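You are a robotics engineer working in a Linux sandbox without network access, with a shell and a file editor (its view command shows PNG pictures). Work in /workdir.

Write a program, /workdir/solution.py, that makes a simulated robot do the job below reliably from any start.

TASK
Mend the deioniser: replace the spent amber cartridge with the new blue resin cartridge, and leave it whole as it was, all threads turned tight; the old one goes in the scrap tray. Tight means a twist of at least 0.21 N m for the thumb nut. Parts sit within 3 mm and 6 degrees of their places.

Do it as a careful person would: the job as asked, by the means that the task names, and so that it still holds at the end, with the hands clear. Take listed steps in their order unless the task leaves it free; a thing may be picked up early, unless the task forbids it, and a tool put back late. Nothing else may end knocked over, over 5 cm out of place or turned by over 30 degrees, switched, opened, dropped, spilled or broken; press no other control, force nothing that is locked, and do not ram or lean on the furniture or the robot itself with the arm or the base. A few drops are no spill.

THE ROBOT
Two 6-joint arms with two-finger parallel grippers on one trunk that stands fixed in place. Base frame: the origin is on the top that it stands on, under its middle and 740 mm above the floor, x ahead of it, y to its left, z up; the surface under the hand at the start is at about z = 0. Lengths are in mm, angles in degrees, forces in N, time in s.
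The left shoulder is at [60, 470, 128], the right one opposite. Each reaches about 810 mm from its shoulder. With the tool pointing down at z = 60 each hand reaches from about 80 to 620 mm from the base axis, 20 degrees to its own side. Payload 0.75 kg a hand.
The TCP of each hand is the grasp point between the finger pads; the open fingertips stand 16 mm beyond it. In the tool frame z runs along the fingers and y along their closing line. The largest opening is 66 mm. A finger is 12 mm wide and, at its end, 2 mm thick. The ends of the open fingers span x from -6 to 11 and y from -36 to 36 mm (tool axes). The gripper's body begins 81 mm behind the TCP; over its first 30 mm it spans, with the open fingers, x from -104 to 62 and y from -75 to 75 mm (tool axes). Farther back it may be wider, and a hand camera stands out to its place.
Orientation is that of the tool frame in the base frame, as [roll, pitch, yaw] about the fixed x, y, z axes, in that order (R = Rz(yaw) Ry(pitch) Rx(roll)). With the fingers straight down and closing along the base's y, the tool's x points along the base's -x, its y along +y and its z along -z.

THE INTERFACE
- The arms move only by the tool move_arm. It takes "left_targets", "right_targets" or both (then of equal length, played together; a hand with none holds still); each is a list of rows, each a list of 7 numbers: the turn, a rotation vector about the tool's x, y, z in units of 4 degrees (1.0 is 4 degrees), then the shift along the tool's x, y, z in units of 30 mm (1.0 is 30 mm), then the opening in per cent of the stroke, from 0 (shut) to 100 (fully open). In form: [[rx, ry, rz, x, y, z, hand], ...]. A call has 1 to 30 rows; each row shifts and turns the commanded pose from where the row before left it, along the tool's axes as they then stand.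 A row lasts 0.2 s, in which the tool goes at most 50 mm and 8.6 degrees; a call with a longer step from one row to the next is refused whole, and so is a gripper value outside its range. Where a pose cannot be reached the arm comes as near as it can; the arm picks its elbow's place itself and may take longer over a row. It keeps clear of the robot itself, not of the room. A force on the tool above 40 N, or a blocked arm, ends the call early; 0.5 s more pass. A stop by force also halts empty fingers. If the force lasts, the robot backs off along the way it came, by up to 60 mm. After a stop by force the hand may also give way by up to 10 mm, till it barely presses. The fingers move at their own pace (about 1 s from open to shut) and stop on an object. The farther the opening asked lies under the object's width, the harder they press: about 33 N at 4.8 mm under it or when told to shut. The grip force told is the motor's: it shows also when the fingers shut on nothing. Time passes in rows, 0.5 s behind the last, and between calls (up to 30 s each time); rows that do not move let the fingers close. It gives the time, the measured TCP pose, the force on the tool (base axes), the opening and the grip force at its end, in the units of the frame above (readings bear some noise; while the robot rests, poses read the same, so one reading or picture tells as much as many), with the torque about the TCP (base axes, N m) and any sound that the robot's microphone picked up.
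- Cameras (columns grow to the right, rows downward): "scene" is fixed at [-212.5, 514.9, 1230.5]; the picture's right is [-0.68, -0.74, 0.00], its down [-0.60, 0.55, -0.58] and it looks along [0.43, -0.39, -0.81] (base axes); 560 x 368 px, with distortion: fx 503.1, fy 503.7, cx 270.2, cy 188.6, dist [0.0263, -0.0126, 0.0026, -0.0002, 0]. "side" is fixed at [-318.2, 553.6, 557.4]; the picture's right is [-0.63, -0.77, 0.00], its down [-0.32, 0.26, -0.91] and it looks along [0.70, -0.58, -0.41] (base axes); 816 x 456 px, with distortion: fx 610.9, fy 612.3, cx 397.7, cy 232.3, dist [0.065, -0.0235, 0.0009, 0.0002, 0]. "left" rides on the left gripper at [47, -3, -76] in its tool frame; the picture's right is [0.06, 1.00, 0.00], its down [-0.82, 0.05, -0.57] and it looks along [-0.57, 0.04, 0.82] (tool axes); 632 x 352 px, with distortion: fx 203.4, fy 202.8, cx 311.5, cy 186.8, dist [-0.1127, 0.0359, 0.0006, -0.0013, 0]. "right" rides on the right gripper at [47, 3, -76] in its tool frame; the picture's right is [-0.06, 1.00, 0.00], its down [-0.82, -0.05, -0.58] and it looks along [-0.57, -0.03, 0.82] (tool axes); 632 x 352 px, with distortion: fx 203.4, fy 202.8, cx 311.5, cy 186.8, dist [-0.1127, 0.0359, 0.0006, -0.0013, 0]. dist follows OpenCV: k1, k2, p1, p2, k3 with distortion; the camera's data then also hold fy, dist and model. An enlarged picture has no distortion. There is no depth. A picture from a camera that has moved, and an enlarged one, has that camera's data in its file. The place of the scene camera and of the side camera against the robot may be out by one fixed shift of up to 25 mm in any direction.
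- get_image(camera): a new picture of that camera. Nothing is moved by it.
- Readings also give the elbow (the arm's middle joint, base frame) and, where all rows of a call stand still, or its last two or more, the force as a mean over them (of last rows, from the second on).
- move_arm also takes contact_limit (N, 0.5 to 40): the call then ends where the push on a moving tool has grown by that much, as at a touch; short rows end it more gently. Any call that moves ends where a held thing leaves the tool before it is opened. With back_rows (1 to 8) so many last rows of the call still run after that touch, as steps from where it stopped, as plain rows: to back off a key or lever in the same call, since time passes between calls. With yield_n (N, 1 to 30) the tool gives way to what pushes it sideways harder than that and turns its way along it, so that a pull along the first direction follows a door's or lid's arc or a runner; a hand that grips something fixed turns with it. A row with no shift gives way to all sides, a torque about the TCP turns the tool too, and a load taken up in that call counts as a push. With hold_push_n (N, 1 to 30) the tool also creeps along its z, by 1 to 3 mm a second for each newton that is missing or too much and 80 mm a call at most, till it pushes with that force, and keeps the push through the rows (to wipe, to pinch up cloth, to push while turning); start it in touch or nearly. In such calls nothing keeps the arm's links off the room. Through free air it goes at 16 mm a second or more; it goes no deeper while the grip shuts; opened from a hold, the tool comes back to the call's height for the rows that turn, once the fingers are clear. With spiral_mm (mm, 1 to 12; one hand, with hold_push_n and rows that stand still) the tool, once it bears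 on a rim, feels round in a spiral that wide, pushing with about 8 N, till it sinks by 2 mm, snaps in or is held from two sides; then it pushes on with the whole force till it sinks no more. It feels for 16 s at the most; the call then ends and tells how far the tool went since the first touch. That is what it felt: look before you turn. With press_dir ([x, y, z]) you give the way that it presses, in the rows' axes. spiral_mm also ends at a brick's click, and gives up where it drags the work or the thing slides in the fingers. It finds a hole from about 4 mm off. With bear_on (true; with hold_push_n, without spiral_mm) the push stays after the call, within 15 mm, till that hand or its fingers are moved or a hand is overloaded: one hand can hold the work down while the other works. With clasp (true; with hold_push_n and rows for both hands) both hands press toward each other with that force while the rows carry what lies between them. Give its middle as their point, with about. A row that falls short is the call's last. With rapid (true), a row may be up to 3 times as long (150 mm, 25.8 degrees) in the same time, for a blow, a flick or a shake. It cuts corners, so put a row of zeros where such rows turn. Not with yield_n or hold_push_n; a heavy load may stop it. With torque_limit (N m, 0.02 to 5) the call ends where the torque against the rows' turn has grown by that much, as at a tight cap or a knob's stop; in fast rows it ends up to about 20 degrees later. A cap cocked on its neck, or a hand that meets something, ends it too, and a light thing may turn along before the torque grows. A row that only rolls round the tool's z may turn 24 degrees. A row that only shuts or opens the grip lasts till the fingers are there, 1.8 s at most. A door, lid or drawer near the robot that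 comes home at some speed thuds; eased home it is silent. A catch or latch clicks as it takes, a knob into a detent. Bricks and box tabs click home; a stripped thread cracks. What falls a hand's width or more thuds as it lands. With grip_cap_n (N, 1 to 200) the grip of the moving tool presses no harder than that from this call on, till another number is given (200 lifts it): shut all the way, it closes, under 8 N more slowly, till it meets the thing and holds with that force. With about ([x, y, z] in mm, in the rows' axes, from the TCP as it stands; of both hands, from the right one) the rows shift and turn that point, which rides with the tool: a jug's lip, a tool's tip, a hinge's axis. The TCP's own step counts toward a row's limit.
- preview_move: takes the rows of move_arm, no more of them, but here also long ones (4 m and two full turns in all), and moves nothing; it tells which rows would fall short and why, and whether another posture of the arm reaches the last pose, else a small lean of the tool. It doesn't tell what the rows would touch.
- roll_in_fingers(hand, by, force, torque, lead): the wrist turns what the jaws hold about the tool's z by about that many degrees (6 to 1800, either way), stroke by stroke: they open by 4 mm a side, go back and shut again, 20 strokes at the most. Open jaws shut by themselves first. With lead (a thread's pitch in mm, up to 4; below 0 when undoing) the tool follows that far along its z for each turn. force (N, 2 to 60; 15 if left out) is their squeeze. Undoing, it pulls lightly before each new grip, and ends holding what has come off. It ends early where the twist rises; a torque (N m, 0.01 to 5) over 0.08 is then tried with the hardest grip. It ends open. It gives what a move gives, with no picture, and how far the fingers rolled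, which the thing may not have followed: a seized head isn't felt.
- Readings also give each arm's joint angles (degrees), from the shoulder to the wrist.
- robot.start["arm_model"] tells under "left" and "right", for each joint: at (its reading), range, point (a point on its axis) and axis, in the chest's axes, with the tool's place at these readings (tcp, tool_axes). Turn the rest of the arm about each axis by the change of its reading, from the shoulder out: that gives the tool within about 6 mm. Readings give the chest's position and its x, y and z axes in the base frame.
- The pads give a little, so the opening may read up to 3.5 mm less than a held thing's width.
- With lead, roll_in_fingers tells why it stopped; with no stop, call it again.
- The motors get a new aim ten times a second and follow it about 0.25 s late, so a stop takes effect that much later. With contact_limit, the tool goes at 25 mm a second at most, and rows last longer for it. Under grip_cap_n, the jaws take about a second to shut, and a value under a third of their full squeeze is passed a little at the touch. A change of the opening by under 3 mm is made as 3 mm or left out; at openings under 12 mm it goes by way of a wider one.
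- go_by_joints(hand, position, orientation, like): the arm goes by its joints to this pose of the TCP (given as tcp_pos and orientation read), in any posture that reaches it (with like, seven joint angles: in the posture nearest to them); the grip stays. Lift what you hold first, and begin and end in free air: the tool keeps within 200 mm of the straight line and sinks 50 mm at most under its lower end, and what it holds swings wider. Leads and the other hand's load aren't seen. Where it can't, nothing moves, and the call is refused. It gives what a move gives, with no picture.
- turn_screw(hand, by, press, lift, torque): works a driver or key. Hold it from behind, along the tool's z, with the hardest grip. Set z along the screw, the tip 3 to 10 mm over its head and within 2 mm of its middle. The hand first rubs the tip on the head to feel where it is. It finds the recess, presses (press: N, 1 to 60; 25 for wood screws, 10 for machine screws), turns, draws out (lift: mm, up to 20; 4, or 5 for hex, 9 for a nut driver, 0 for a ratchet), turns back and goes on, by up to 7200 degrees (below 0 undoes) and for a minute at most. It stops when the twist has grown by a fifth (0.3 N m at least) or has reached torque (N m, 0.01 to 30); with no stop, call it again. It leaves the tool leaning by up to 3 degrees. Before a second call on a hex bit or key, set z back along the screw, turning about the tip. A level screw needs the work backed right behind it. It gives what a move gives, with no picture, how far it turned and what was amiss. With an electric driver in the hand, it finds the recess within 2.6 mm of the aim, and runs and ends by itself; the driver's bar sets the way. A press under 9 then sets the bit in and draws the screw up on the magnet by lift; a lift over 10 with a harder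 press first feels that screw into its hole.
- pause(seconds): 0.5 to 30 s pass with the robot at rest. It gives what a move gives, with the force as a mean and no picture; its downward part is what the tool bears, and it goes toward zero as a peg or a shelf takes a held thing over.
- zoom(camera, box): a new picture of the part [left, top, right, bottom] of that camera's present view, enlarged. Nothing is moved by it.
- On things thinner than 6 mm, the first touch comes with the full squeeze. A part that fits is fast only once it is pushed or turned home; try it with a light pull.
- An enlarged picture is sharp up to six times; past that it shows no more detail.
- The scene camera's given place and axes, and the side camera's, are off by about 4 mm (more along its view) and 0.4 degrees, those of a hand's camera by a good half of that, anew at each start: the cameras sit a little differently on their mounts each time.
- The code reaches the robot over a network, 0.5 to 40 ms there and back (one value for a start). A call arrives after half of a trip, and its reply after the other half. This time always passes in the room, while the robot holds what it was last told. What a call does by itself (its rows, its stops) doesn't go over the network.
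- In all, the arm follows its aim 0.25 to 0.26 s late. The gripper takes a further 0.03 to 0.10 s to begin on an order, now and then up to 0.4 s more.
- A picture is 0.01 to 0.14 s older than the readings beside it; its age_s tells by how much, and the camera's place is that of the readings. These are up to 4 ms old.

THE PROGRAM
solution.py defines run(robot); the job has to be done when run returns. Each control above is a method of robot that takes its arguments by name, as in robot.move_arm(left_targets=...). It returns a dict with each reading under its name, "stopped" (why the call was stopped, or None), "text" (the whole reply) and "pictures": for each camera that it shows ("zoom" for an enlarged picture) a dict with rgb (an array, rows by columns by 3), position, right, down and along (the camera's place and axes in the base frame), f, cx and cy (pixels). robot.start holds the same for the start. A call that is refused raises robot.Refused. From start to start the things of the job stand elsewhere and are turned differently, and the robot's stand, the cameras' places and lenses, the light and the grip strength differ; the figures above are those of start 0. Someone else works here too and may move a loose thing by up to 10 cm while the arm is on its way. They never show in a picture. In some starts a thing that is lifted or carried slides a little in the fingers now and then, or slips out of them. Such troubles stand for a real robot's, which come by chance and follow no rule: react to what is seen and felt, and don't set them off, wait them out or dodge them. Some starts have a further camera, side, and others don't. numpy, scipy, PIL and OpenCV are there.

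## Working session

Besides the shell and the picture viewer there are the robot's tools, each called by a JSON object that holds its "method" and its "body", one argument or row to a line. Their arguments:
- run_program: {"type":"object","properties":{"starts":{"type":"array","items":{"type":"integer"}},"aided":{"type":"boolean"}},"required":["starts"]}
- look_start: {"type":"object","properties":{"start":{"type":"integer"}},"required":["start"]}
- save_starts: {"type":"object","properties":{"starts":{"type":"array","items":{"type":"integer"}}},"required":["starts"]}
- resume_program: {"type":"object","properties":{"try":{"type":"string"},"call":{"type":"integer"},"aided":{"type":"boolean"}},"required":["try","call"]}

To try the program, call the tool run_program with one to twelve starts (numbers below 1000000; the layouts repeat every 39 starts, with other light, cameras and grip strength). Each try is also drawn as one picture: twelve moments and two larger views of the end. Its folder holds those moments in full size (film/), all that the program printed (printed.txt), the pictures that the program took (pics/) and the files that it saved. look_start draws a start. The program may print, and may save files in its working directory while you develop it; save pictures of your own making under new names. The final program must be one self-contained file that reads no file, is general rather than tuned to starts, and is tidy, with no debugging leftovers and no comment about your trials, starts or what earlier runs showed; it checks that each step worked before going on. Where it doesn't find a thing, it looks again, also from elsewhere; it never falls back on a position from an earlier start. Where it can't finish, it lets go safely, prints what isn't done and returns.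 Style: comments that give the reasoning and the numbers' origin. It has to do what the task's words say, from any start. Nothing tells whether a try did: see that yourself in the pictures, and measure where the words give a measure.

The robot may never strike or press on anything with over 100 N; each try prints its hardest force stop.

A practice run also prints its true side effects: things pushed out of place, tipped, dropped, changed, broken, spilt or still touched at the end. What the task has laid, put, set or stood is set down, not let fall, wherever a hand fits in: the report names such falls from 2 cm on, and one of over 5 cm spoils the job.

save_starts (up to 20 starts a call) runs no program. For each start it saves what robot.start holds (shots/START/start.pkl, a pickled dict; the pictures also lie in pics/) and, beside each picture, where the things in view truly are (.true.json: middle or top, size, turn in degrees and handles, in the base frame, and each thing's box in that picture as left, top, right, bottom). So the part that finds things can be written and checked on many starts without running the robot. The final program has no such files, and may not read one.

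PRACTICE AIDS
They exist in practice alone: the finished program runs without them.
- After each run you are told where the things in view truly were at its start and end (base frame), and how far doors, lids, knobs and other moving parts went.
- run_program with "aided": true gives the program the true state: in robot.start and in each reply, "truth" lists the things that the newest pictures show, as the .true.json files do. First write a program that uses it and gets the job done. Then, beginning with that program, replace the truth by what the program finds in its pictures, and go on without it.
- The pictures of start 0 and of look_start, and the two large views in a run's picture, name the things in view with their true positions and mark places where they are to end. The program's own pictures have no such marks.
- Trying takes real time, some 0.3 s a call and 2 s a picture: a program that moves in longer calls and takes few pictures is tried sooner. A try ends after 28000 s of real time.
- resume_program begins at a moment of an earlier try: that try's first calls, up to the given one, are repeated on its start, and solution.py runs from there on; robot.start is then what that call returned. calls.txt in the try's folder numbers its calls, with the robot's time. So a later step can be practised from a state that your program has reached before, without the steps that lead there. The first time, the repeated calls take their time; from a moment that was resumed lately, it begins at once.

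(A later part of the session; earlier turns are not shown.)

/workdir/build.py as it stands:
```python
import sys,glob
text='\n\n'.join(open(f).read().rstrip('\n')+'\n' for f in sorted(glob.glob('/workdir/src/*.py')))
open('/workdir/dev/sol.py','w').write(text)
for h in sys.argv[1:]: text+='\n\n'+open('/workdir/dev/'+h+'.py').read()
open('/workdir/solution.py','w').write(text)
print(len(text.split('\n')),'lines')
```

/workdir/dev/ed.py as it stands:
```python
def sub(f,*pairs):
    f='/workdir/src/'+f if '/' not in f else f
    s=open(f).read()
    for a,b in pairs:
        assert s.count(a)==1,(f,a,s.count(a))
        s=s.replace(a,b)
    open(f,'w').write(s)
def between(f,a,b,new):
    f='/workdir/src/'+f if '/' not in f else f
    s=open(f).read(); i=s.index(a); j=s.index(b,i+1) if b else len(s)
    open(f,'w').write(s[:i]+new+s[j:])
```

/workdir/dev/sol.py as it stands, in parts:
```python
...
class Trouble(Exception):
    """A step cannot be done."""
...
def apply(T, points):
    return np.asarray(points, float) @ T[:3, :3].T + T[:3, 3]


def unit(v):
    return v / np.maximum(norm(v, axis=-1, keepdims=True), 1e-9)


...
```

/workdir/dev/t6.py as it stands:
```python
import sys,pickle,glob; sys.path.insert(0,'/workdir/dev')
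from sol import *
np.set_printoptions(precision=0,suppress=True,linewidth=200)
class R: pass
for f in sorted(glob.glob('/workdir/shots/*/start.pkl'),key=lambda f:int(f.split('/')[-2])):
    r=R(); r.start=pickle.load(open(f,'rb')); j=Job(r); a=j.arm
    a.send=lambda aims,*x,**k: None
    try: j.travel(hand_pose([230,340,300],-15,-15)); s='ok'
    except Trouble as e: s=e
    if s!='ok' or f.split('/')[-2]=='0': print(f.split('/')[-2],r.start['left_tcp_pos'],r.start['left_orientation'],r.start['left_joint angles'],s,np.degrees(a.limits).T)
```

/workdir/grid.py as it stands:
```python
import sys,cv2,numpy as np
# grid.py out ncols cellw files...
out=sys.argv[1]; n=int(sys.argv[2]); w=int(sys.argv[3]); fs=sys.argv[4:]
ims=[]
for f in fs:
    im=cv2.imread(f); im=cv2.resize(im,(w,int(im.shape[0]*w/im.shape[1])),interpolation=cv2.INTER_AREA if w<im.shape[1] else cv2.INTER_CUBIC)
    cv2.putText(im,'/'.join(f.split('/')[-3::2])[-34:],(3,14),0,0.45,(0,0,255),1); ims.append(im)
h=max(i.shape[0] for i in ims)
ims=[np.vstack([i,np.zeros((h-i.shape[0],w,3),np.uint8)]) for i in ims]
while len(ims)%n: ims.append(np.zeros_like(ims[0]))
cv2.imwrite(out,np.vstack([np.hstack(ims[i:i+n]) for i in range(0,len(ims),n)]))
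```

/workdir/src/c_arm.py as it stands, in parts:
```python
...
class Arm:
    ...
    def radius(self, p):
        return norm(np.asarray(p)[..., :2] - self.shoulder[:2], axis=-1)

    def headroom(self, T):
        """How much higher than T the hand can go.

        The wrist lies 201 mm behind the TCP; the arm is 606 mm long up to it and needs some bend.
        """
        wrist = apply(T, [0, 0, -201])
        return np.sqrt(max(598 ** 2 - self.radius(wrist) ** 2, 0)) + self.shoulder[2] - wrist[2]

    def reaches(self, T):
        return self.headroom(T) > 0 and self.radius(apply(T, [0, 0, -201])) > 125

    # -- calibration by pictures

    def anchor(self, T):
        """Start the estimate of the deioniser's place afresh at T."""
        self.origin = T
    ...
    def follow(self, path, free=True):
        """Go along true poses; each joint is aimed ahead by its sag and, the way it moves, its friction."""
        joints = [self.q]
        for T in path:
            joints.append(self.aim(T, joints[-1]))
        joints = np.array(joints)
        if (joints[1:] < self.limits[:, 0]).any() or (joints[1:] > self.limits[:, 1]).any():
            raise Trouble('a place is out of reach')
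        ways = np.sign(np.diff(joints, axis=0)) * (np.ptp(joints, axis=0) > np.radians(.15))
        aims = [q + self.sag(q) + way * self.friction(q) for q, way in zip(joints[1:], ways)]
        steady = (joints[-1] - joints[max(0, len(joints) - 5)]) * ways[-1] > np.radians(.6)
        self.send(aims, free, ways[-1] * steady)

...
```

```bash
cd /workdir && python - <<'EOF'
import sys; sys.path.insert(0,'/workdir/dev')
from ed import *
sub('c_arm.py',("""    def reaches(self, T):
        return self.headroom(T) > 0 and self.radius(apply(T, [0, 0, -201])) > 125
""","""    def reaches(self, T):
        \"\"\"Whether T is neither too far nor too near, and bends the wrist less than its 126 degrees.\"\"\"
        wrist = apply(T, [0, 0, -201]) - self.shoulder
        rise = np.arctan2(wrist[2], norm(wrist[:2])) - np.arccos(min(1, norm(wrist) / 606))
        forearm = np.r_[np.cos(rise) * unit(wrist[:2]), np.sin(rise)]
        return self.headroom(T) > 0 and norm(wrist[:2]) > 125 and forearm @ T[:3, 2] > np.cos(np.radians(120))
"""),
("""        joints = np.array(joints)
        if (joints[1:] < self.limits[:, 0]).any() or (joints[1:] > self.limits[:, 1]).any():
            raise Trouble('a place is out of reach')
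""","""        last, joints = joints[-1], np.clip(joints, self.limits[:, 0] + .03, self.limits[:, 1] - .03)
        if (joints[-1] != last).any():
            raise Trouble('a place is out of reach')
"""))
EOF
python build.py >/dev/null; python dev/t6.py; python build.py h
```

```text
0 [293.6, 298.7, 320.1] [179.4, -0.8, 179.8] [36.2, -10.1, 0.0, 83.4, 0.0, 107.7, 36.0] ok [[-175. -104.    2. -175. -105. -175.]
 [ 175.   70.  178.  175.  126.  175.]]
1492 lines
```

{"method": "run_program", "body": {
  "starts": [1,3,5,16],
  "aided": true
}}

```text
start 1: the program ran to its end; ended at 1012 s after 783 calls; force stops 0; side effects: none; picture: runs/035_start1/film.png
truly, at the start (base frame, mm): deioniser base middle [280.0, 141.0, 67.0], turned -47.0 degrees; carbon cartridge middle [240.0, 183.0, 64.0], turned -47.0 degrees; blue resin cartridge middle [217.0, 317.0, 42.0], turned 41.0 degrees; fine filter cartridge middle [320.0, 99.0, 64.0], turned -47.0 degrees; deioniser head middle [280.0, 141.0, 105.0], turned -47.0 degrees; pressure sleeve middle [212.0, 214.0, 118.0], turned -47.0 degrees; pressure sleeve middle [349.0, 69.0, 118.0], turned -47.0 degrees; thumb nut middle [212.0, 214.0, 131.0], turned -47.0 degrees; thumb nut middle [349.0, 69.0, 131.0], turned -47.0 degrees; spent amber cartridge middle [280.0, 141.0, 64.0], turned -47.0 degrees; spent tray top [215.0, -99.0, 4.0], turned -101.0 degrees; sonde body middle [340.0, -480.0, 38.0], turned -90.0 degrees; battery middle [248.0, -355.0, 30.0], turned -90.0 degrees; sealing ring middle [215.0, -480.0, 16.0], turned -90.0 degrees; battery middle [202.0, -355.0, 30.0], turned -90.0 degrees; seal rest middle [215.0, -480.0, 7.0], turned -90.0 degrees
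truly, at the end (base frame, mm): deioniser base middle [280.0, 141.0, 67.0], turned -47.0 degrees; carbon cartridge middle [241.0, 183.0, 64.0], turned -46.0 degrees; blue resin cartridge middle [281.0, 141.0, 64.0], turned 40.0 degrees; fine filter cartridge middle [320.0, 99.0, 64.0], turned -47.0 degrees; deioniser head middle [281.0, 141.0, 105.0], turned -46.0 degrees; pressure sleeve middle [212.0, 214.0, 118.0], turned -77.0 degrees; pressure sleeve middle [349.0, 69.0, 118.0], turned -46.0 degrees; thumb nut middle [212.0, 214.0, 131.0], turned -102.0 degrees; thumb nut middle [349.0, 69.0, 130.0], turned -133.0 degrees; spent amber cartridge middle [184.0, -82.0, 46.0], turned -72.0 degrees; spent tray top [215.0, -99.0, 4.0], turned -101.0 degrees; leaflet middle [550.0, 187.0, 133.0], turned -85.0 degrees; sonde body middle [340.0, -480.0, 38.0], turned -90.0 degrees; battery middle [248.0, -355.0, 30.0], turned -90.0 degrees; sealing ring middle [215.0, -480.0, 16.0], turned -90.0 degrees; battery middle [202.0, -355.0, 30.0], turned -90.0 degrees
step01@20 step02@115 step03@212 step04@232 step05@252 step06@274 step07@343 step08@373 step09@403 step10@447 step11@485 step12@521 step13@620 step14@731 step15@775 Traceback (most recent call last):
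  File "solution.py", line 1488, in run
    log('== STEP',i,f.__name__,*a); f(*a); save(job,i+1); print('step%02d@%d'%(i+1,ST['tap'].n),end=' ')
                                    ~^^^^
  File "solution.py", line 1393, in inspect
    raise Trouble('not seen in place: ' + ', '.join(wrong))
<run_path>.Trouble: not seen in place: sleeve 1, sleeve 2

real 824 s cpu 35

start 3: the program ran to its end; ended at 548 s after 441 calls; force stops 0; side effects: di resin is still touched; picture: runs/035_start3/film.png
truly, at the start (base frame, mm): deioniser base middle [286.0, 176.0, 67.0], turned -52.0 degrees; carbon cartridge middle [250.0, 222.0, 64.0], turned -52.0 degrees; blue resin cartridge middle [405.0, 391.0, 42.0], turned -1.0 degrees; fine filter cartridge middle [321.0, 130.0, 64.0], turned -52.0 degrees; deioniser head middle [286.0, 176.0, 105.0], turned -52.0 degrees; pressure sleeve middle [224.0, 255.0, 118.0], turned -52.0 degrees; pressure sleeve middle [347.0, 97.0, 118.0], turned -52.0 degrees; thumb nut middle [224.0, 255.0, 131.0], turned -52.0 degrees; thumb nut middle [347.0, 97.0, 131.0], turned -52.0 degrees; spent amber cartridge middle [286.0, 176.0, 64.0], turned -52.0 degrees; spent tray top [177.0, -56.0, 4.0], turned 121.0 degrees; sonde body middle [340.0, -480.0, 38.0], turned -90.0 degrees; battery middle [248.0, -355.0, 30.0], turned -90.0 degrees; sealing ring middle [215.0, -480.0, 16.0], turned -90.0 degrees; battery middle [202.0, -355.0, 30.0], turned -90.0 degrees; seal rest middle [215.0, -480.0, 7.0], turned -90.0 degrees
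truly, at the end (base frame, mm): deioniser base middle [286.0, 176.0, 67.0], turned -52.0 degrees; carbon cartridge middle [250.0, 222.0, 64.0], turned -52.0 degrees; cartridge seal middle [250.0, 222.0, 95.0], turned -52.0 degrees; blue resin cartridge middle [285.0, 176.0, 74.0], turned -2.0 degrees; cartridge seal middle [285.0, 174.0, 105.0], turned -19.0 degrees; fine filter cartridge middle [322.0, 130.0, 64.0], turned -52.0 degrees; cartridge seal middle [322.0, 130.0, 95.0], turned -52.0 degrees; deioniser head middle [108.0, 156.0, 8.0], turned -75.0 degrees; pressure sleeve middle [315.0, 403.0, 5.0], turned -60.0 degrees; pressure sleeve middle [215.0, 94.0, 5.0], turned 75.0 degrees; thumb nut middle [377.0, 473.0, 8.0], turned 104.0 degrees; thumb nut middle [336.0, 307.0, 8.0], turned -123.0 degrees; spent amber cartridge middle [204.0, -27.0, 46.0], turned 45.0 degrees; spent tray top [177.0, -56.0, 4.0], turned 121.0 degrees; leaflet middle [549.0, 106.0, 133.0], turned -85.0 degrees; scrap tray middle [177.0, -56.0, 12.0], turned 121.0 degrees
step01@20 step02@117 step03@211 step04@231 step05@255 step06@277 step07@321 step08@356 Traceback (most recent call last):
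  File "solution.py", line 1488, in run
    log('== STEP',i,f.__name__,*a); f(*a); save(job,i+1); print('step%02d@%d'%(i+1,ST['tap'].n),end=' ')
                                    ~^^^^
  File "solution.py", line 1234, in put_on
    self.fit_over(name)
    ~~~~~~~~~~~~~^^^^^^
  File "solution.py", line 1210, in fit_over
    raise Trouble(f'the {name} does not go onto its place')
<run_path>.Trouble: the blue does not go onto its place

real 477 s cpu 23

start 5: the program ran to its end; ended at 494 s after 371 calls; force stops 0; side effects: di spent is still touched; picture: runs/035_start5/film.png
truly, at the start (base frame, mm): deioniser base middle [193.0, 173.0, 67.0], turned -30.0 degrees; carbon cartridge middle [143.0, 202.0, 64.0], turned -30.0 degrees; blue resin cartridge middle [414.0, 352.0, 42.0], turned 103.0 degrees; fine filter cartridge middle [243.0, 143.0, 64.0], turned -30.0 degrees; deioniser head middle [193.0, 173.0, 105.0], turned -30.0 degrees; pressure sleeve middle [107.0, 223.0, 118.0], turned -30.0 degrees; pressure sleeve middle [279.0, 122.0, 118.0], turned -30.0 degrees; thumb nut middle [107.0, 223.0, 131.0], turned -30.0 degrees; thumb nut middle [279.0, 122.0, 131.0], turned -30.0 degrees; spent amber cartridge middle [193.0, 173.0, 64.0], turned -30.0 degrees; spent tray top [402.0, -50.0, 4.0], turned -73.0 degrees; sealing ring middle [265.0, -430.0, 16.0], turned -90.0 degrees; sonde body middle [390.0, -430.0, 38.0], turned -90.0 degrees; seal rest middle [265.0, -430.0, 7.0], turned -90.0 degrees; battery middle [298.0, -305.0, 30.0], turned -90.0 degrees; battery middle [252.0, -305.0, 30.0], turned -90.0 degrees
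truly, at the end (base frame, mm): deioniser base middle [193.0, 173.0, 67.0], turned -30.0 degrees; carbon cartridge middle [143.0, 202.0, 64.0], turned -30.0 degrees; cartridge seal middle [143.0, 202.0, 95.0], turned -30.0 degrees; blue resin cartridge middle [414.0, 352.0, 42.0], turned 102.0 degrees; cartridge seal middle [414.0, 352.0, 73.0], turned 0.0 degrees; fine filter cartridge middle [243.0, 143.0, 64.0], turned -30.0 degrees; cartridge seal middle [243.0, 143.0, 95.0], turned -30.0 degrees; deioniser head middle [313.0, 286.0, 8.0], turned -60.0 degrees; pressure sleeve middle [125.0, 68.0, 5.0], turned -59.0 degrees; pressure sleeve middle [335.0, 399.0, 5.0], turned 106.0 degrees; thumb nut middle [375.0, 473.0, 8.0], turned -51.0 degrees; thumb nut middle [314.0, 567.0, 8.0], turned -64.0 degrees; spent amber cartridge middle [425.0, 83.0, 208.0], turned -64.0 degrees; spent tray top [402.0, -50.0, 4.0], turned -73.0 degrees; scrap tray middle [402.0, -50.0, 12.0], turned -73.0 degrees; sealing ring middle [265.0, -430.0, 16.0], turned -90.0 degrees
step01@20 step02@116 step03@212 step04@236 step05@258 step06@284 step07@351 Traceback (most recent call last):
  File "solution.py", line 1488, in run
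    log('== STEP',i,f.__name__,*a); f(*a); save(job,i+1); print('step%02d@%d'%(i+1,ST['tap'].n),end=' ')
                                    ~^^^^
  File "solution.py", line 1277, in scrap
    self.seek('tray')
    ~~~~~~~~~^^^^^^^^
  File "solution.py", line 1053, in seek
    raise Trouble(f'the {name} was not found again')
<run_path>.Trouble: the tray was not found again

real 413 s cpu 19

start 16: the program ran to its end; ended at 155 s after 114 calls; force stops 0; side effects: none; picture: runs/035_start16/film.png
truly, at the start (base frame, mm): deioniser base middle [333.0, 127.0, 67.0], turned -54.0 degrees; carbon cartridge middle [300.0, 174.0, 64.0], turned -54.0 degrees; blue resin cartridge middle [340.0, 324.0, 42.0], turned -133.0 degrees; fine filter cartridge middle [367.0, 79.0, 64.0], turned -54.0 degrees; deioniser head middle [333.0, 127.0, 105.0], turned -54.0 degrees; pressure sleeve middle [275.0, 208.0, 118.0], turned -54.0 degrees; pressure sleeve middle [392.0, 45.0, 118.0], turned -54.0 degrees; thumb nut middle [275.0, 208.0, 131.0], turned -54.0 degrees; thumb nut middle [392.0, 45.0, 131.0], turned -54.0 degrees; spent amber cartridge middle [333.0, 127.0, 64.0], turned -54.0 degrees; spent tray top [408.0, -86.0, 4.0], turned -89.0 degrees; scrap tray middle [408.0, -86.0, 12.0], turned -89.0 degrees; oxygen probe middle [270.0, -285.0, 37.0], turned -90.0 degrees; turbidity probe middle [315.0, -285.0, 37.0], turned -90.0 degrees; acidity probe middle [360.0, -285.0, 37.0], turned -90.0 degrees; leaflet middle [569.0, 199.0, 133.0], turned -91.0 degrees
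truly, at the end (base frame, mm): deioniser base middle [333.0, 127.0, 67.0], turned -54.0 degrees; carbon cartridge middle [300.0, 174.0, 64.0], turned -54.0 degrees; blue resin cartridge middle [340.0, 324.0, 42.0], turned -133.0 degrees; fine filter cartridge middle [367.0, 79.0, 64.0], turned -54.0 degrees; deioniser head middle [333.0, 126.0, 105.0], turned -54.0 degrees; pressure sleeve middle [275.0, 207.0, 119.0], turned -54.0 degrees; pressure sleeve middle [392.0, 45.0, 118.0], turned -54.0 degrees; thumb nut middle [59.0, 153.0, 8.0], turned 161.0 degrees; thumb nut middle [392.0, 45.0, 131.0], turned -54.0 degrees; spent amber cartridge middle [333.0, 127.0, 64.0], turned -54.0 degrees; spent tray top [408.0, -86.0, 4.0], turned -89.0 degrees; battery middle [298.0, -355.0, 30.0], turned -90.0 degrees; battery middle [252.0, -355.0, 30.0], turned -90.0 degrees; oxygen probe middle [270.0, -285.0, 37.0], turned -90.0 degrees; turbidity probe middle [315.0, -285.0, 37.0], turned -90.0 degrees; battery stand middle [275.0, -355.0, 12.0], turned -90.0 degrees
step01@21 step02@114  "solution.py", line 1332, in take_off
    self.unscrew(name)
    ~~~~~~~~~~~~^^^^^^
  File "solution.py", line 1313, in unscrew
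    self.approach(name, roll=-SWEEP)
    ~~~~~~~~~~~~~^^^^^^^^^^^^^^^^^^^
  File "solution.py", line 1062, in approach
    grasp = self.choose(name, poses, depth + 25, 0 if lean else roll)  # a lean helps only away from the shoulder
  File "solution.py", line 1012, in choose
    raise Trouble(f'the {name} is out of reach')
<run_path>.Trouble: the nut 2 is out of reach

real 147 s cpu 8
```

```bash
cd /workdir && cat > dev/lv.sh <<'EOF'
#!/bin/bash
# lv.sh run from to [exclude-regex]
awk -v a=$2 -v b=$3 '{n=substr($1,2)+0; if ($1 ~ /^\[/) on=(n>=a && n<=b); if(on) print}' /workdir/runs/$1/log.txt | sed 's/  */ /g; s/\[ /[/g; s/ \]/]/g; s/-0\. /0 /g; s/\. / /g; s/\.\]/]/g' | grep -Ev "${4:-^$}" | cut -c1-170
EOF
chmod +x dev/lv.sh; dev/lv.sh 035_start1 20 120; dev/lv.sh 035_start1 274 345
```

```text
[20] sight [-1.9 1.8 -0.9 0.3 -0.6 -0.1] sc 0.77/228
[20] search blue [(array([224.7, 321.6]), 0), (array([225.1, 316.6]), 0)]
[20] search tray [(array([205.5, -101.9]), 76)]
[20] == STEP 1 take_off nut 1
[21] travel [215.1 217.9 186.4] roll -140 r 296 err [2.8 -0.8 3 -0.6 -0.4 -0.4]
[24] sight [-1.9 -4.1 0.3 0.3 0 0.1] sc 0.93/348
[24] ex nut 1 [0.1 0 0 0 0 0] sc 0.97/219
[27] settle True 2 [-0.7 0.1 1.5] [0.8 0.4 -0.3]
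[29] plunge 17.2 of 15.5 n2 Fz 0.6 z 142.8
[31] grip 0 200 w 28.1 33.2 dev [-98.2 0.3 142.4]
[33] roll -138 q7 -4.6 M -0.14 F [-4.9 2.7 5.8] dev [-101.8 -0.1 142.7] 
[35] roll -138 q7 132.7 M -0.12 F [1.9 -5.3 0.2] dev [-99.1 -2.1 143.1] 
[39] plunge 2.4 of -1.8 n1 Fz -0.1 z 145.6
[40] grip 0 20 w 28.4 19.0 dev [-99.3 -0.3 146]
[42] roll -134 q7 -0.4 M -0.08 F [-1.6 0.1 2.7] dev [-100.8 -0.6 146.1] 
[44] roll -134 q7 134.0 M -0.10 F [-0.8 -1 -0.2] dev [-99.9 -1.3 146.3] 
[48] grip 0 20 w 28.4 18.6 dev [-99.6 -0.5 146.2]
[50] roll -134 q7 -1.8 M -0.04 F [-0.5 0.4 1] dev [-100.7 -0.4 146.4] 
[52] roll -134 q7 131.8 M -0.08 F [1.2 -0.7 0.9] dev [-100 -1.1 146.2] 
[56] grip 0 20 w 28.7 19.3 dev [-100 -0.7 146.2]
[58] roll -134 q7 -1.7 M -0.09 F [0.1 -1.4 1] dev [-99.9 -0.3 146.2] 
[60] roll -134 q7 132.2 M -0.09 F [-0.3 -0.3 -0.3] dev [-100.4 -0.3 146.3] 
[64] plunge 1.8 of -1.6 n1 Fz -0.5 z 148.0
[65] grip 0 20 w 28.7 19.2 dev [-99.4 -0.2 148.1]
[67] roll -134 q7 -0.3 M -0.08 F [-0.4 -0.5 2.4] dev [-100.6 -0.2 147.8] 
[69] roll -134 q7 133.3 M -0.10 F [0.7 -1.9 1] dev [-100 -1 147.8] 
[73] grip 0 20 w 28.7 18.3 dev [-99.9 -0.5 148]
[75] roll -134 q7 -1.1 M -0.10 F [-1.8 0.4 -0.1] dev [-100.1 -0.3 147.9] 
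[77] roll -134 q7 132.6 M -0.05 F [-1 0.5 0.3] dev [-100.2 -0.5 148] 
[81] plunge 2.8 of -1.8 n1 Fz 0.2 z 150.7
[82] grip 0 20 w 28.7 18.8 dev [-99.7 0.1 151.3]
[84] roll -134 q7 -0.2 M -0.09 F [-0.1 -1.9 1.7] dev [-100.7 -0.1 150.7] 
[86] roll -134 q7 133.7 M -0.10 F [-1 -1.4 -0.6] dev [-100.1 -0.8 150.7] 
[90] grip 0 20 w 28.7 18.9 dev [-100.6 -0.7 150.7]
[92] roll -134 q7 -1.7 M -0.10 F [0.2 -2.1 -2.2] dev [-100 -0.3 151] 
[94] roll -134 q7 131.7 M -0.09 F [-0.6 0.3 -0.6] dev [-100.6 -0.2 150.8] 
[98] grip 0 20 w 28.7 18.9 dev [-100.3 -0.9 150.7]
[100] roll -134 q7 -0.4 M -0.12 F [1 -1.9 3] dev [-99.9 -0.2 151.1] 
[102] roll -134 q7 133.5 M -0.05 F [-0.5 2.8 1.3] dev [-100.8 0 151] 
[105] plunge 5.3 of -6.0 n2 Fz -1.0 z 156.4
[107] ex nut 1 [0.1 0.1 0.7 -2.4 0.4 -0.1] sc 0.92/114
[107] hold nut 1 [-0.3 -0.1 19.8] [1 -0.8]
[108] travel [56 150.3 39.8] roll 96 r 319 err [0 -2.7 1.8 -0.4 -0.1 -0]
[109] ex nut 1 [0.2 0.3 0 -0.2 1.4 -0] sc 0.90/113
[109] hold nut 1 [-0.3 0.2 19.8] [-0.4 -0.7]
[112] plunge 7.0 of 13.0 n2 Fz 9.8 z 19.8
[115] == STEP 2 take_off nut 2
[117] travel [349.9 67.9 186.4] roll -127 r 495 err [-0.2 0.5 -4.8 0.8 0.4 0.4]
[120] sight [0.1 0.1 1 -0.1 -0.1 0] sc 0.92/452
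[120] ex nut 2 [0 0 0 0 0 0] sc 0.97/206
[274] == STEP 6 move_seal
[275] travel [284.6 139.2 144.4] roll 39 r 399 err [0.7 -1.2 2.9 -0.3 0.2 0.1]
[278] sight [0 0.2 0.3 0 0.1 0.1] sc 0.87/904
[278] ex seal [-0.3 -0.4 0 0 0 -0] sc 0.71/113
[281] settle True 2 [-0.2 -0.3 -0.3] [-0.1 0.4 0.2]
[282] plunge 8.8 of 8.7 n1 Fz 0.2 z 110.9
[284] grip 0 18 w 26.4 16.5 dev [3.9 2 111.2]
[287] ex seal [0.2 0.1 2.1 -0.3 -0.9 -0] sc 0.72/124
[287] hold seal [4.6 0.2 17.2] [0.4 0.2]
[288] travel [225.5 321.4 117.2] roll 41 r 222 err [-1.5 2.2 -0.2 0.3 0.1 0]
[290] ex seal [-0.2 0 0.4 0 0.5 -0] sc 0.67/164
[290] hold seal [4.8 0.2 16.8] [0 0.2]
[290] ex blue [-5.4 -5.8 0 0 -0.1 0] sc 0.73/209
[296] settle True 5 [-0.3 -0.1 0.1] [-0.1 0.1 1.6]
[299] plunge 6.4 of 12.1 n3 Fz 11.3 z 99.6
[301] travel [220.2 315.5 116.9] roll 43 r 222 err [0.7 -0.9 1.2 0 0 0.1]
[303] ex seal [0.4 0 -1.2 0 3.8 0] sc 0.78/187
[303] hold seal [4.6 0.2 18] [-3.8 0.2]
[303] ex blue [-0.2 -0.3 0 0 -0.2 -0] sc 0.74/207
[308] settle True 4 [-0.3 0 1] [-0.3 0.4 -0.5]
[311] plunge 6.6 of 11.2 n3 Fz 10.3 z 100.0
[313] travel [218.7 315.2 118.1] roll 44 r 221 err [-0.9 0.2 -0.2 0.2 0.3 0.2]
[315] ex seal [0.5 0 -0.5 0 2.9 -0] sc 0.75/181
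[315] hold seal [4.2 0.2 18.6] [-6.7 0.2]
[315] ex blue [0.3 -0.2 0 -0.1 -0.2 0] sc 0.72/206
[322] settle True 6 [0.2 0.3 0.8] [0.2 -0.1 1.5]
[325] plunge 6.7 of 11.3 n3 Fz 11.3 z 100.6
[327] travel [217.8 314.9 118.5] roll 44 r 221 err [0.7 0.1 0 -0.1 0.1 0.3]
[329] ex seal [0.1 0.1 0.3 0 1 0] sc 0.72/173
[329] hold seal [4.1 0.3 18.3] [-7.7 0.2]
[329] ex blue [0 0.1 0 -0.1 -0.2 -0] sc 0.71/196
[330] settle True 0 [0.2 -0.3 -0.9] [0 -0.1 -0.1]
[335] plunge 12.5 of 13.0 n5 Fz 2.1 z 96.2
[338] plunge 2.7 of 7.3 n2 Fz 12.0 z 89.3
[338] press_home 0.7
[343] ex blue [0.3 -1.4 0.1 -0.1 -0.2 0] sc 0.78/311
[343] ex seal [-1.8 -1.2 2.3 2.1 -1.3 -0] sc 0.94/195
[343] == STEP 7 scrap
[344] travel [282.1 138.5 139.6] roll -5 r 399 err [-1.3 0.3 -1.5 -0.1 -0.1 -0]
```

```bash
cd /workdir/runs/035_start1 && python /workdir/grid.py /workdir/v/g.png 1 1264 f0278_exseal.jpg f0290_exseal.jpg f0290_exblue.jpg f0343_exblue.jpg && ls pics | sed -n 1,400p | grep -c . ; ls pics | head -70 | tr '\n' ' '
```

```text
226
000_left.json 000_left.png 000_right.json 000_right.png 000_scene.json 000_scene.png 000_side.json 000_side.png 002_left.json 002_left.png 003_zoom.json 003_zoom.png 005_left.json 005_left.png 006_zoom.json 006_zoom.png 009_left.json 009_left.png 011_left.json 011_left.png 013_left.json 013_left.png 016_left.json 016_left.png 017_scene.json 017_scene.png 018_side.json 018_side.png 021_left.json 021_left.png 024_left.json 024_left.png 028_left.json 028_left.png 029_zoom.json 029_zoom.png 129_zoom.json 129_zoom.png 132_zoom.json 132_zoom.png 143_left.json 143_left.png 144_zoom.json 144_zoom.png 236_zoom.json 236_zoom.png 239_zoom.json 239_zoom.png 249_left.json 249_left.png 250_zoom.json 250_zoom.png 259_zoom.json 259_zoom.png 261_zoom.json 261_zoom.png 271_left.json 271_left.png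 272_zoom.json 272_zoom.png 280_zoom.json 280_zoom.png 282_zoom.json 282_zoom.png 292_left.json 292_left.png 293_zoom.json 293_zoom.png 301_left.json 301_left.png 
```

View /workdir/v/g.png

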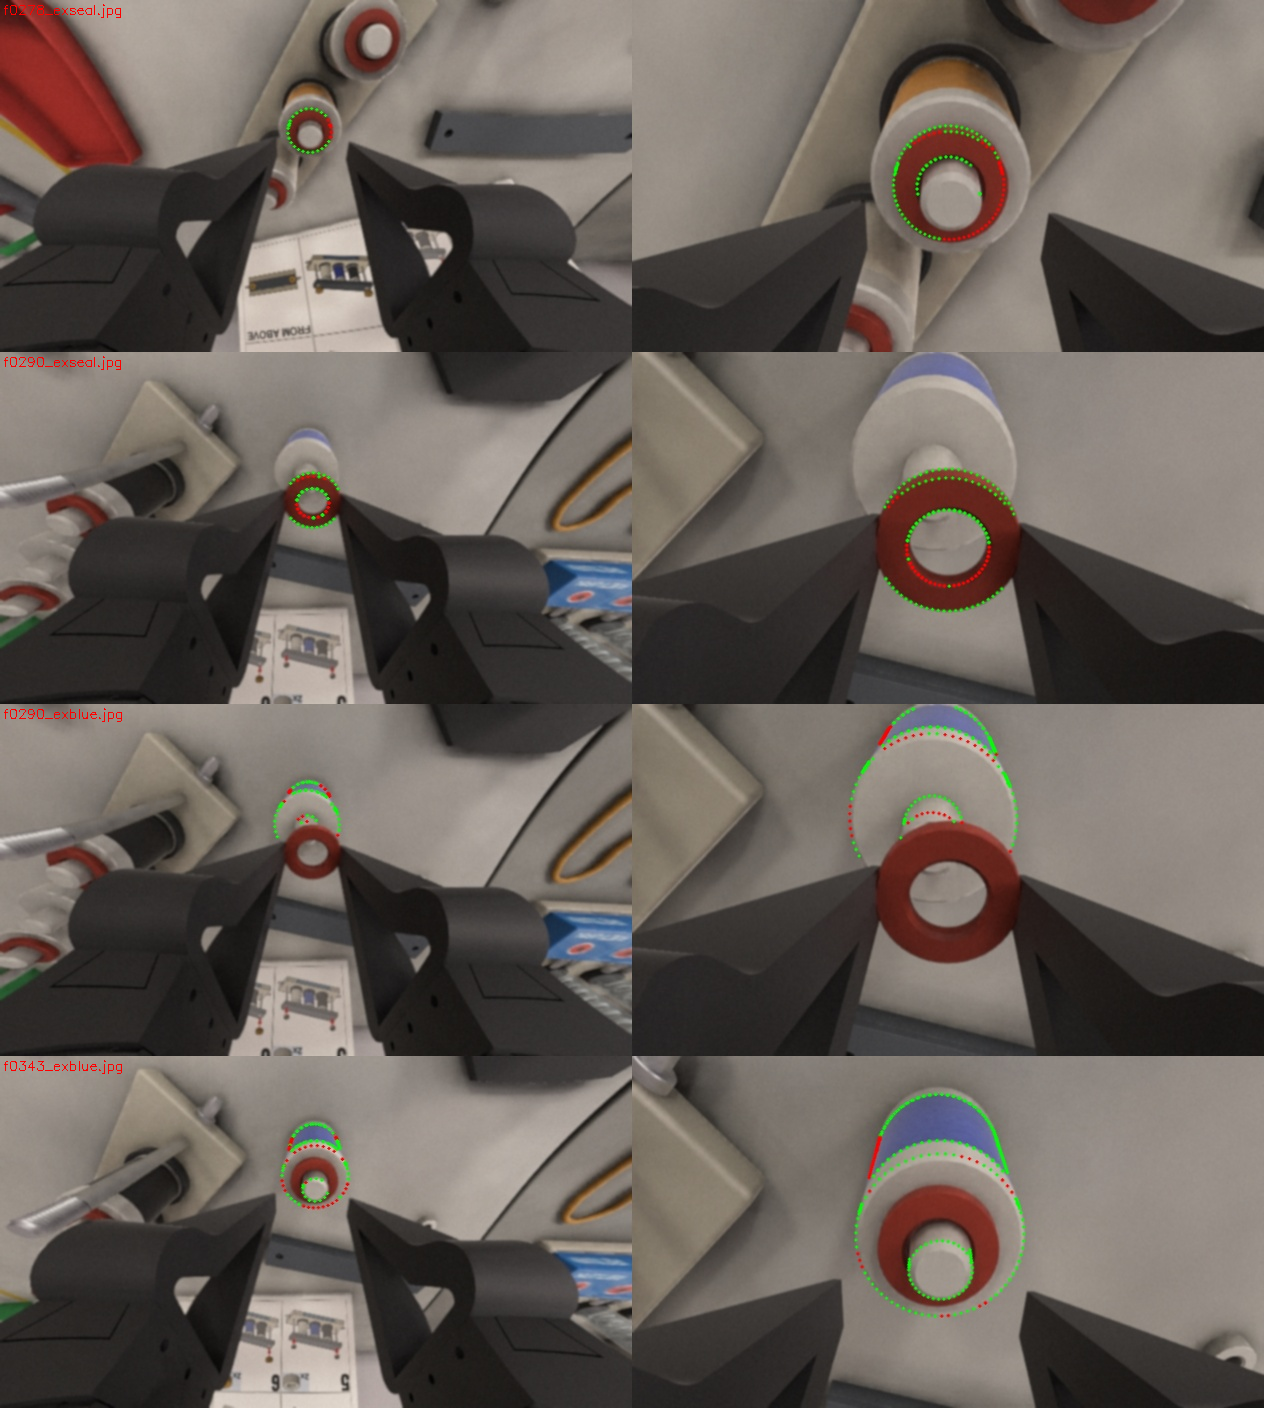

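```bash
cd /workdir && dev/lv.sh 035_start3 277 445 "travel"; dev/lv.sh 035_start5 284 375
```

```text
[277] == STEP 6 move_seal
[281] sight [0.6 -0.2 0.3 0 0.1 -0] sc 0.89/939
[281] ex seal [-0.3 -0.1 0 0 0 0] sc 0.70/109
[284] settle True 2 [0.1 -0.2 0.2] [0.3 -0.2 0]
[286] plunge 8.5 of 8.3 n2 Fz 1.0 z 110.8
[288] grip 0 18 w 26.5 15.8 dev [5.1 -1.3 111.2]
[291] ex seal [-0.3 0.5 -0.4 0 0 0] sc 0.66/122
[291] hold seal [5.9 0.1 19.6] [-0.5 -0.6]
[294] ex seal [-0.2 0.2 0.2 0.1 0.6 -0] sc 0.73/189
[294] hold seal [6.2 0.3 19.4] [-1.1 -0.6]
[294] ex blue [0.5 1.9 0 0 0 0] sc 0.25/70
[296] search blue [(array([408.4, 401.9]), 0)]
[299] ex seal [-0.8 0.3 2.1 -0.1 -0.6 0] sc 0.72/187
[299] hold seal [7 0.4 17.3] [-0.5 -0.6]
[299] ex blue [1.8 -1.1 -0.1 0 0 -0] sc 0.88/242
[307] settle True 7 [-0.1 -0.4 -1.6] [-0.4 -0.1 1.6]
[312] plunge 14.7 of 13.8 n5 Fz -0.7 z 93.3
[316] plunge 3.7 of 8.3 n3 Fz 8.4 z 87.8
[316] press_home 0.7
[321] ex blue [0.7 0 -0.1 -0.1 0 0] sc 0.89/323
[321] ex seal [-1.3 0.2 2.7 1.7 -2.1 -0] sc 0.98/186
[321] == STEP 7 scrap
[325] sight [0 -0.1 0.1 0.1 0.1 -0] sc 0.88/785
[325] ex amber [0 0.1 0.1 0.1 0.1 0] sc 0.97/357
[327] settle True 1 [0.4 -0.3 0.1] [0.1 0 -0.2]
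[328] plunge 25.6 of 24.7 n1 Fz -0.8 z 89.2
[330] grip 0 25 w 39.1 22.1 dev [0.9 -0.5 89.7]
[333] ex amber [0.3 0 0.9 0 0 0] sc 0.88/267
[333] hold amber [0.5 0.3 66.8] [0.3 0]
[334] ## MOVED spent amber cartridge [286 176 84] [190 -18 83] -76.0 1
[336] ex tray [8.9 5.5 0.1 0 0 1.8] sc 0.16/36
[337] ## MOVED spent amber cartridge [190 -18 83] [144 22 223] -79.0 12
[338] search tray []
[339] ## MOVED spent amber cartridge [144 22 223] [184 -28 233] 41.0 12
[340] search tray [(array([191.8, -51.1]), 122)]
[343] ex tray [1 2.3 0.2 0 0 -1.1] sc 0.58/73
[345] ex amber [-0.3 -0.8 0 -0.1 0.1 0] sc 0.93/285
[345] hold amber [1.5 0 66.7] [0.1 0]
[351] plunge 7.9 of 15.0 n5 Fz 8.5 z 72.1
[356] ex amber [-0.7 1.9 0.3 0 0 0] sc 0.95/245
[356] == STEP 8 put_on blue
[360] ex blue [0.2 -0.1 -0.1 0.1 0.1 0] sc 0.73/370
[364] settle True 3 [-0.8 -0.8 -0.8] [-0.2 0.8 -0.2]
[366] plunge 27.8 of 25.7 n2 Fz 2.1 z 65.5
[368] grip 0 25 w 38.6 22.5 dev [-98.3 224.5 65.3]
[371] ex blue [0.7 -2 -1 -3.5 -0.9 -0] sc 0.25/98
[371] hold blue [2.4 0 65.7] [-0.2 -0.4]
[372] ## MOVED blue resin cartridge [402 390 42] [285 177 71] -2.0 0
[374] ex blue [0.4 -1.8 -1.1 -3.1 -0.5 -0] sc 0.26/132
[374] hold blue [2.4 0 65.7] [-0.2 -0.4]
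[374] sight [0.5 -0.8 0 -0.1 0 -0] sc 0.87/430
[383] settle False 8 [-0.6 1.3 -2.3] [-0.1 0 0.7]
[387] settle True 4 [-0.7 -0.6 -0.4] [0 0 0.6]
[388] plunge 0.2 of 12.6 n1 Fz 19.3 z 103.0
[392] ex blue [0 -1.4 -0.1 -3 0 -0.1] sc 0.26/131
[392] hold blue [2.4 0 65.7] [-0.2 -0.4]
[392] sight [-0.2 0.2 0 0 0.1 0] sc 0.83/421
[394] settle True 1 [0.2 -0.4 0.1] [0.1 -0.2 0.3]
[395] plunge 0.1 of 12.1 n1 Fz 17.9 z 102.7
[399] ex blue [-0.2 0 1 -1.7 0 -0] sc 0.28/136
[399] hold blue [2.4 0 65.7] [-0.2 -0.4]
[399] sight [0.1 0.1 0 0 0 0] sc 0.84/441
[408] settle False 8 [0.7 0 0.2] [0.2 0.2 0.1]
[408] settle True 0 [0.7 0 0.2] [0.2 0.2 0.1]
[409] plunge 0.0 of 11.9 n1 Fz 16.5 z 102.6
[413] ex blue [-0.2 0 1 -2 0 -0] sc 0.27/129
[413] hold blue [2.4 0 65.7] [-0.2 -0.4]
[413] sight [-0.1 0 0 0 0 -0] sc 0.84/422
[422] settle False 8 [-0.7 -0.7 0.2] [0 -0.1 0]
[422] settle True 0 [-0.7 -0.7 0.2] [0 -0.1 0]
[423] plunge 0.0 of 12.0 n1 Fz 14.3 z 102.6
[427] ex blue [-0.2 0.3 0.7 -2.1 -0.1 -0] sc 0.21/100
[427] hold blue [2.4 0 65.7] [-0.2 -0.4]
[427] sight [0 0.1 0 0 0 -0] sc 0.87/450
[428] settle True 0 [0.6 0 0.3] [-0.1 -0.1 0.1]
[429] plunge 0.1 of 11.8 n1 Fz 13.8 z 102.4
[433] ex blue [-0.2 0.3 0.7 -2.2 -0.1 -0] sc 0.24/111
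[433] hold blue [2.4 0 65.7] [-0.2 -0.4]
[433] sight [0.1 0 0 0 0 -0] sc 0.87/437
[439] settle True 5 [0.1 0.6 -0.3] [0.5 0 -0.4]
[440] plunge 0.1 of 12.4 n1 Fz 11.9 z 103.0
[441] Traceback (most recent call last):
 File "solution.py", line 1488, in run
 log('== STEP',i,f.__name__,*a); f(*a); save(job,i+1); print('step%02d@%d'%(i+1,ST['tap'].n),end=' ')
 ~^^^^
 File "solution.py", line 1234, in put_on
 self.fit_over(name)
 ~~~~~~~~~~~~~^^^^^^
 File "solution.py", line 1210, in fit_over
 raise Trouble(f'the {name} does not go onto its place')
<run_path>.Trouble: the blue does not go onto its place

[284] == STEP 6 move_seal
[285] travel [200.5 167.2 144.4] roll 4 r 333 err [-3.8 -1.3 2.5 0 0.1 0.1]
[288] sight [0.1 -0.1 0.1 0 0 -0] sc 0.91/974
[288] ex seal [0.1 0.4 0 0 0 -0] sc 0.68/113
[291] settle True 2 [-0.3 -0.2 0.6] [0.2 0.5 -0.2]
[293] plunge 8.5 of 8.0 n2 Fz 0.0 z 110.5
[295] grip 0 18 w 26.4 16.1 dev [4.4 -2.5 110.4]
[298] ex seal [0.2 -0.5 1.3 -0.7 -0.5 -0] sc 0.77/134
[298] hold seal [5 -0.1 17.1] [-0.1 0.3]
[299] travel [417 361.1 117.1] roll -12 r 373 err [-1.1 2.2 -1.5 0.5 0.5 -0.1]
[301] ex seal [0 -0.1 0.6 0.2 0.3 -0] sc 0.68/166
[301] hold seal [5 -0.2 16.5] [-0.4 0.3]
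[301] ex blue [-0.8 -1.5 0 0 0 -0] sc 0.14/40
[302] travel [345.6 383 250.1] roll 0 r 298 err [2.5 3.7 -1 0.7 -0.2 0.4]
[303] search blue [(array([420.9, 349]), 0)]
[304] travel [421.7 348.7 116.5] roll -10 r 381 err [-0.2 0.5 -2 0.3 -0.2 -0.7]
[306] ex seal [0 0.2 0 0.2 0.4 -0] sc 0.67/163
[306] hold seal [5.1 0 16.5] [-0.9 0.3]
[306] ex blue [0.3 -0.1 0.1 -0.1 -0.1 0] sc 0.67/190
[315] settle False 8 [-0.3 0.7 1.1] [-0.1 0.1 -0.1]
[317] settle True 2 [-0.1 -0.6 1] [-0.4 0.1 0.5]
[320] plunge 4.4 of 11.3 n3 Fz 10.6 z 100.5
[322] travel [422 348.4 116.6] roll -10 r 382 err [-1 0.9 0.9 -0.2 -0.1 0.2]
[324] ex seal [0 0 0 0.6 1.1 0] sc 0.70/173
[324] hold seal [5.1 0 16.5] [-2.1 0.3]
[324] ex blue [-0.1 0.1 0.1 -0.1 -0.1 0] sc 0.69/197
[330] settle True 5 [0.2 0 0.1] [0 -0.4 -0.2]
[333] plunge 5.7 of 12.2 n3 Fz 7.9 z 100.3
[335] travel [421.8 348.6 116.7] roll -10 r 381 err [0.5 -0.1 0.2 0 0 -0.1]
[337] ex seal [-0.1 0 -0.3 0.8 1.4 0] sc 0.71/174
[337] hold seal [5.3 -0.1 16.8] [-3.7 0.3]
[337] ex blue [0 -0.1 0 -0.1 -0.1 -0] sc 0.76/220
[338] settle True 0 [0.3 -0.2 -0.8] [-0.1 -0.1 0.2]
[342] plunge 12.4 of 13.0 n4 Fz 0.4 z 94.9
[346] plunge 2.5 of 7.9 n3 Fz 11.4 z 88.7
[346] press_home 1.5
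[351] ex blue [0.4 0 -0.1 -0.1 -0.2 0] sc 0.72/280
[351] ex seal [-0.9 0.4 1.9 -0.9 -2.3 -0] sc 0.89/185
[351] == STEP 7 scrap
[352] travel [199.7 168.8 139.9] roll 4 r 332 err [-4.8 -2.6 2.7 -0.5 0.7 -0.4]
[355] sight [0.2 -0.8 0.4 0 0 0] sc 0.84/782
[355] ex amber [-0.1 0 0.1 0 0 0] sc 0.93/355
[356] settle True 0 [0.3 -0.3 1.2] [-0.4 -0.2 -0.2]
[357] plunge 25.6 of 23.8 n1 Fz -1.2 z 88.8
[359] grip 0 25 w 39.0 22.7 dev [0.1 -1 88.8]
[362] ex amber [0.4 -0.3 0.2 -0.2 -0.5 -0.1] sc 0.89/271
[362] hold amber [16.2 0.5 64.5] [-13.7 -0.5]
[363] ## MOVED spent amber cartridge [192 174 83] [371 -43 88] -25.0 0
[363] travel [376.7 -44.8 110.5] roll 3 r 604 err [1.2 1.8 -2.1 -0.1 0 0.2]
[365] ex tray [0.7 -2.2 0 0 0 -2.3] sc 0.22/60
[366] ## MOVED spent amber cartridge [371 -43 88] [339 56 207] -25.0 10
[366] travel [344.6 58.7 229.3] roll 0 r 500 err [2.8 2.4 -1.9 0.4 0.1 0.3]
[367] search tray []
[368] ## MOVED spent amber cartridge [339 56 207] [297 -8 206] 15.0 10
[368] travel [295.5 -10.7 229.3] roll 48 r 535 err [-2.7 -1.9 -0.9 0.2 -0.1 0.2]
[369] search tray []
[370] ## MOVED spent amber cartridge [297 -8 206] [424 84 208] -64.0 10
[370] travel [426.8 80.2 229.3] roll -48 r 535 err [-2.5 -4.4 -2.6 0.2 0.2 -0.7]
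[371] search tray []
[371] Traceback (most recent call last):
 File "solution.py", line 1488, in run
 log('== STEP',i,f.__name__,*a); f(*a); save(job,i+1); print('step%02d@%d'%(i+1,ST['tap'].n),end=' ')
 ~^^^^
 File "solution.py", line 1277, in scrap
 self.seek('tray')
 ~~~~~~~~~^^^^^^^^
 File "solution.py", line 1053, in seek
 raise Trouble(f'the {name} was not found again')
<run_path>.Trouble: the tray was not found again
```

```bash
cd /workdir/runs && python /workdir/grid.py /workdir/v/g.png 1 1264 035_start3/f0374_exblue.jpg 035_start3/f0336_extray.jpg 035_start5/f0365_extray.jpg; ls 035_start5/pics | tail -12 | tr '\n' ' '; python /workdir/grid.py /workdir/v/g2.png 2 632 $(ls 035_start5/pics/*left.png | tail -3) 035_start3/f0371_exblue.jpg
```

```text
405_zoom.json 405_zoom.png 407_left.json 407_left.png 408_zoom.json 408_zoom.png 410_left.json 410_left.png 412_left.json 412_left.png 414_left.json 414_left.png 
```

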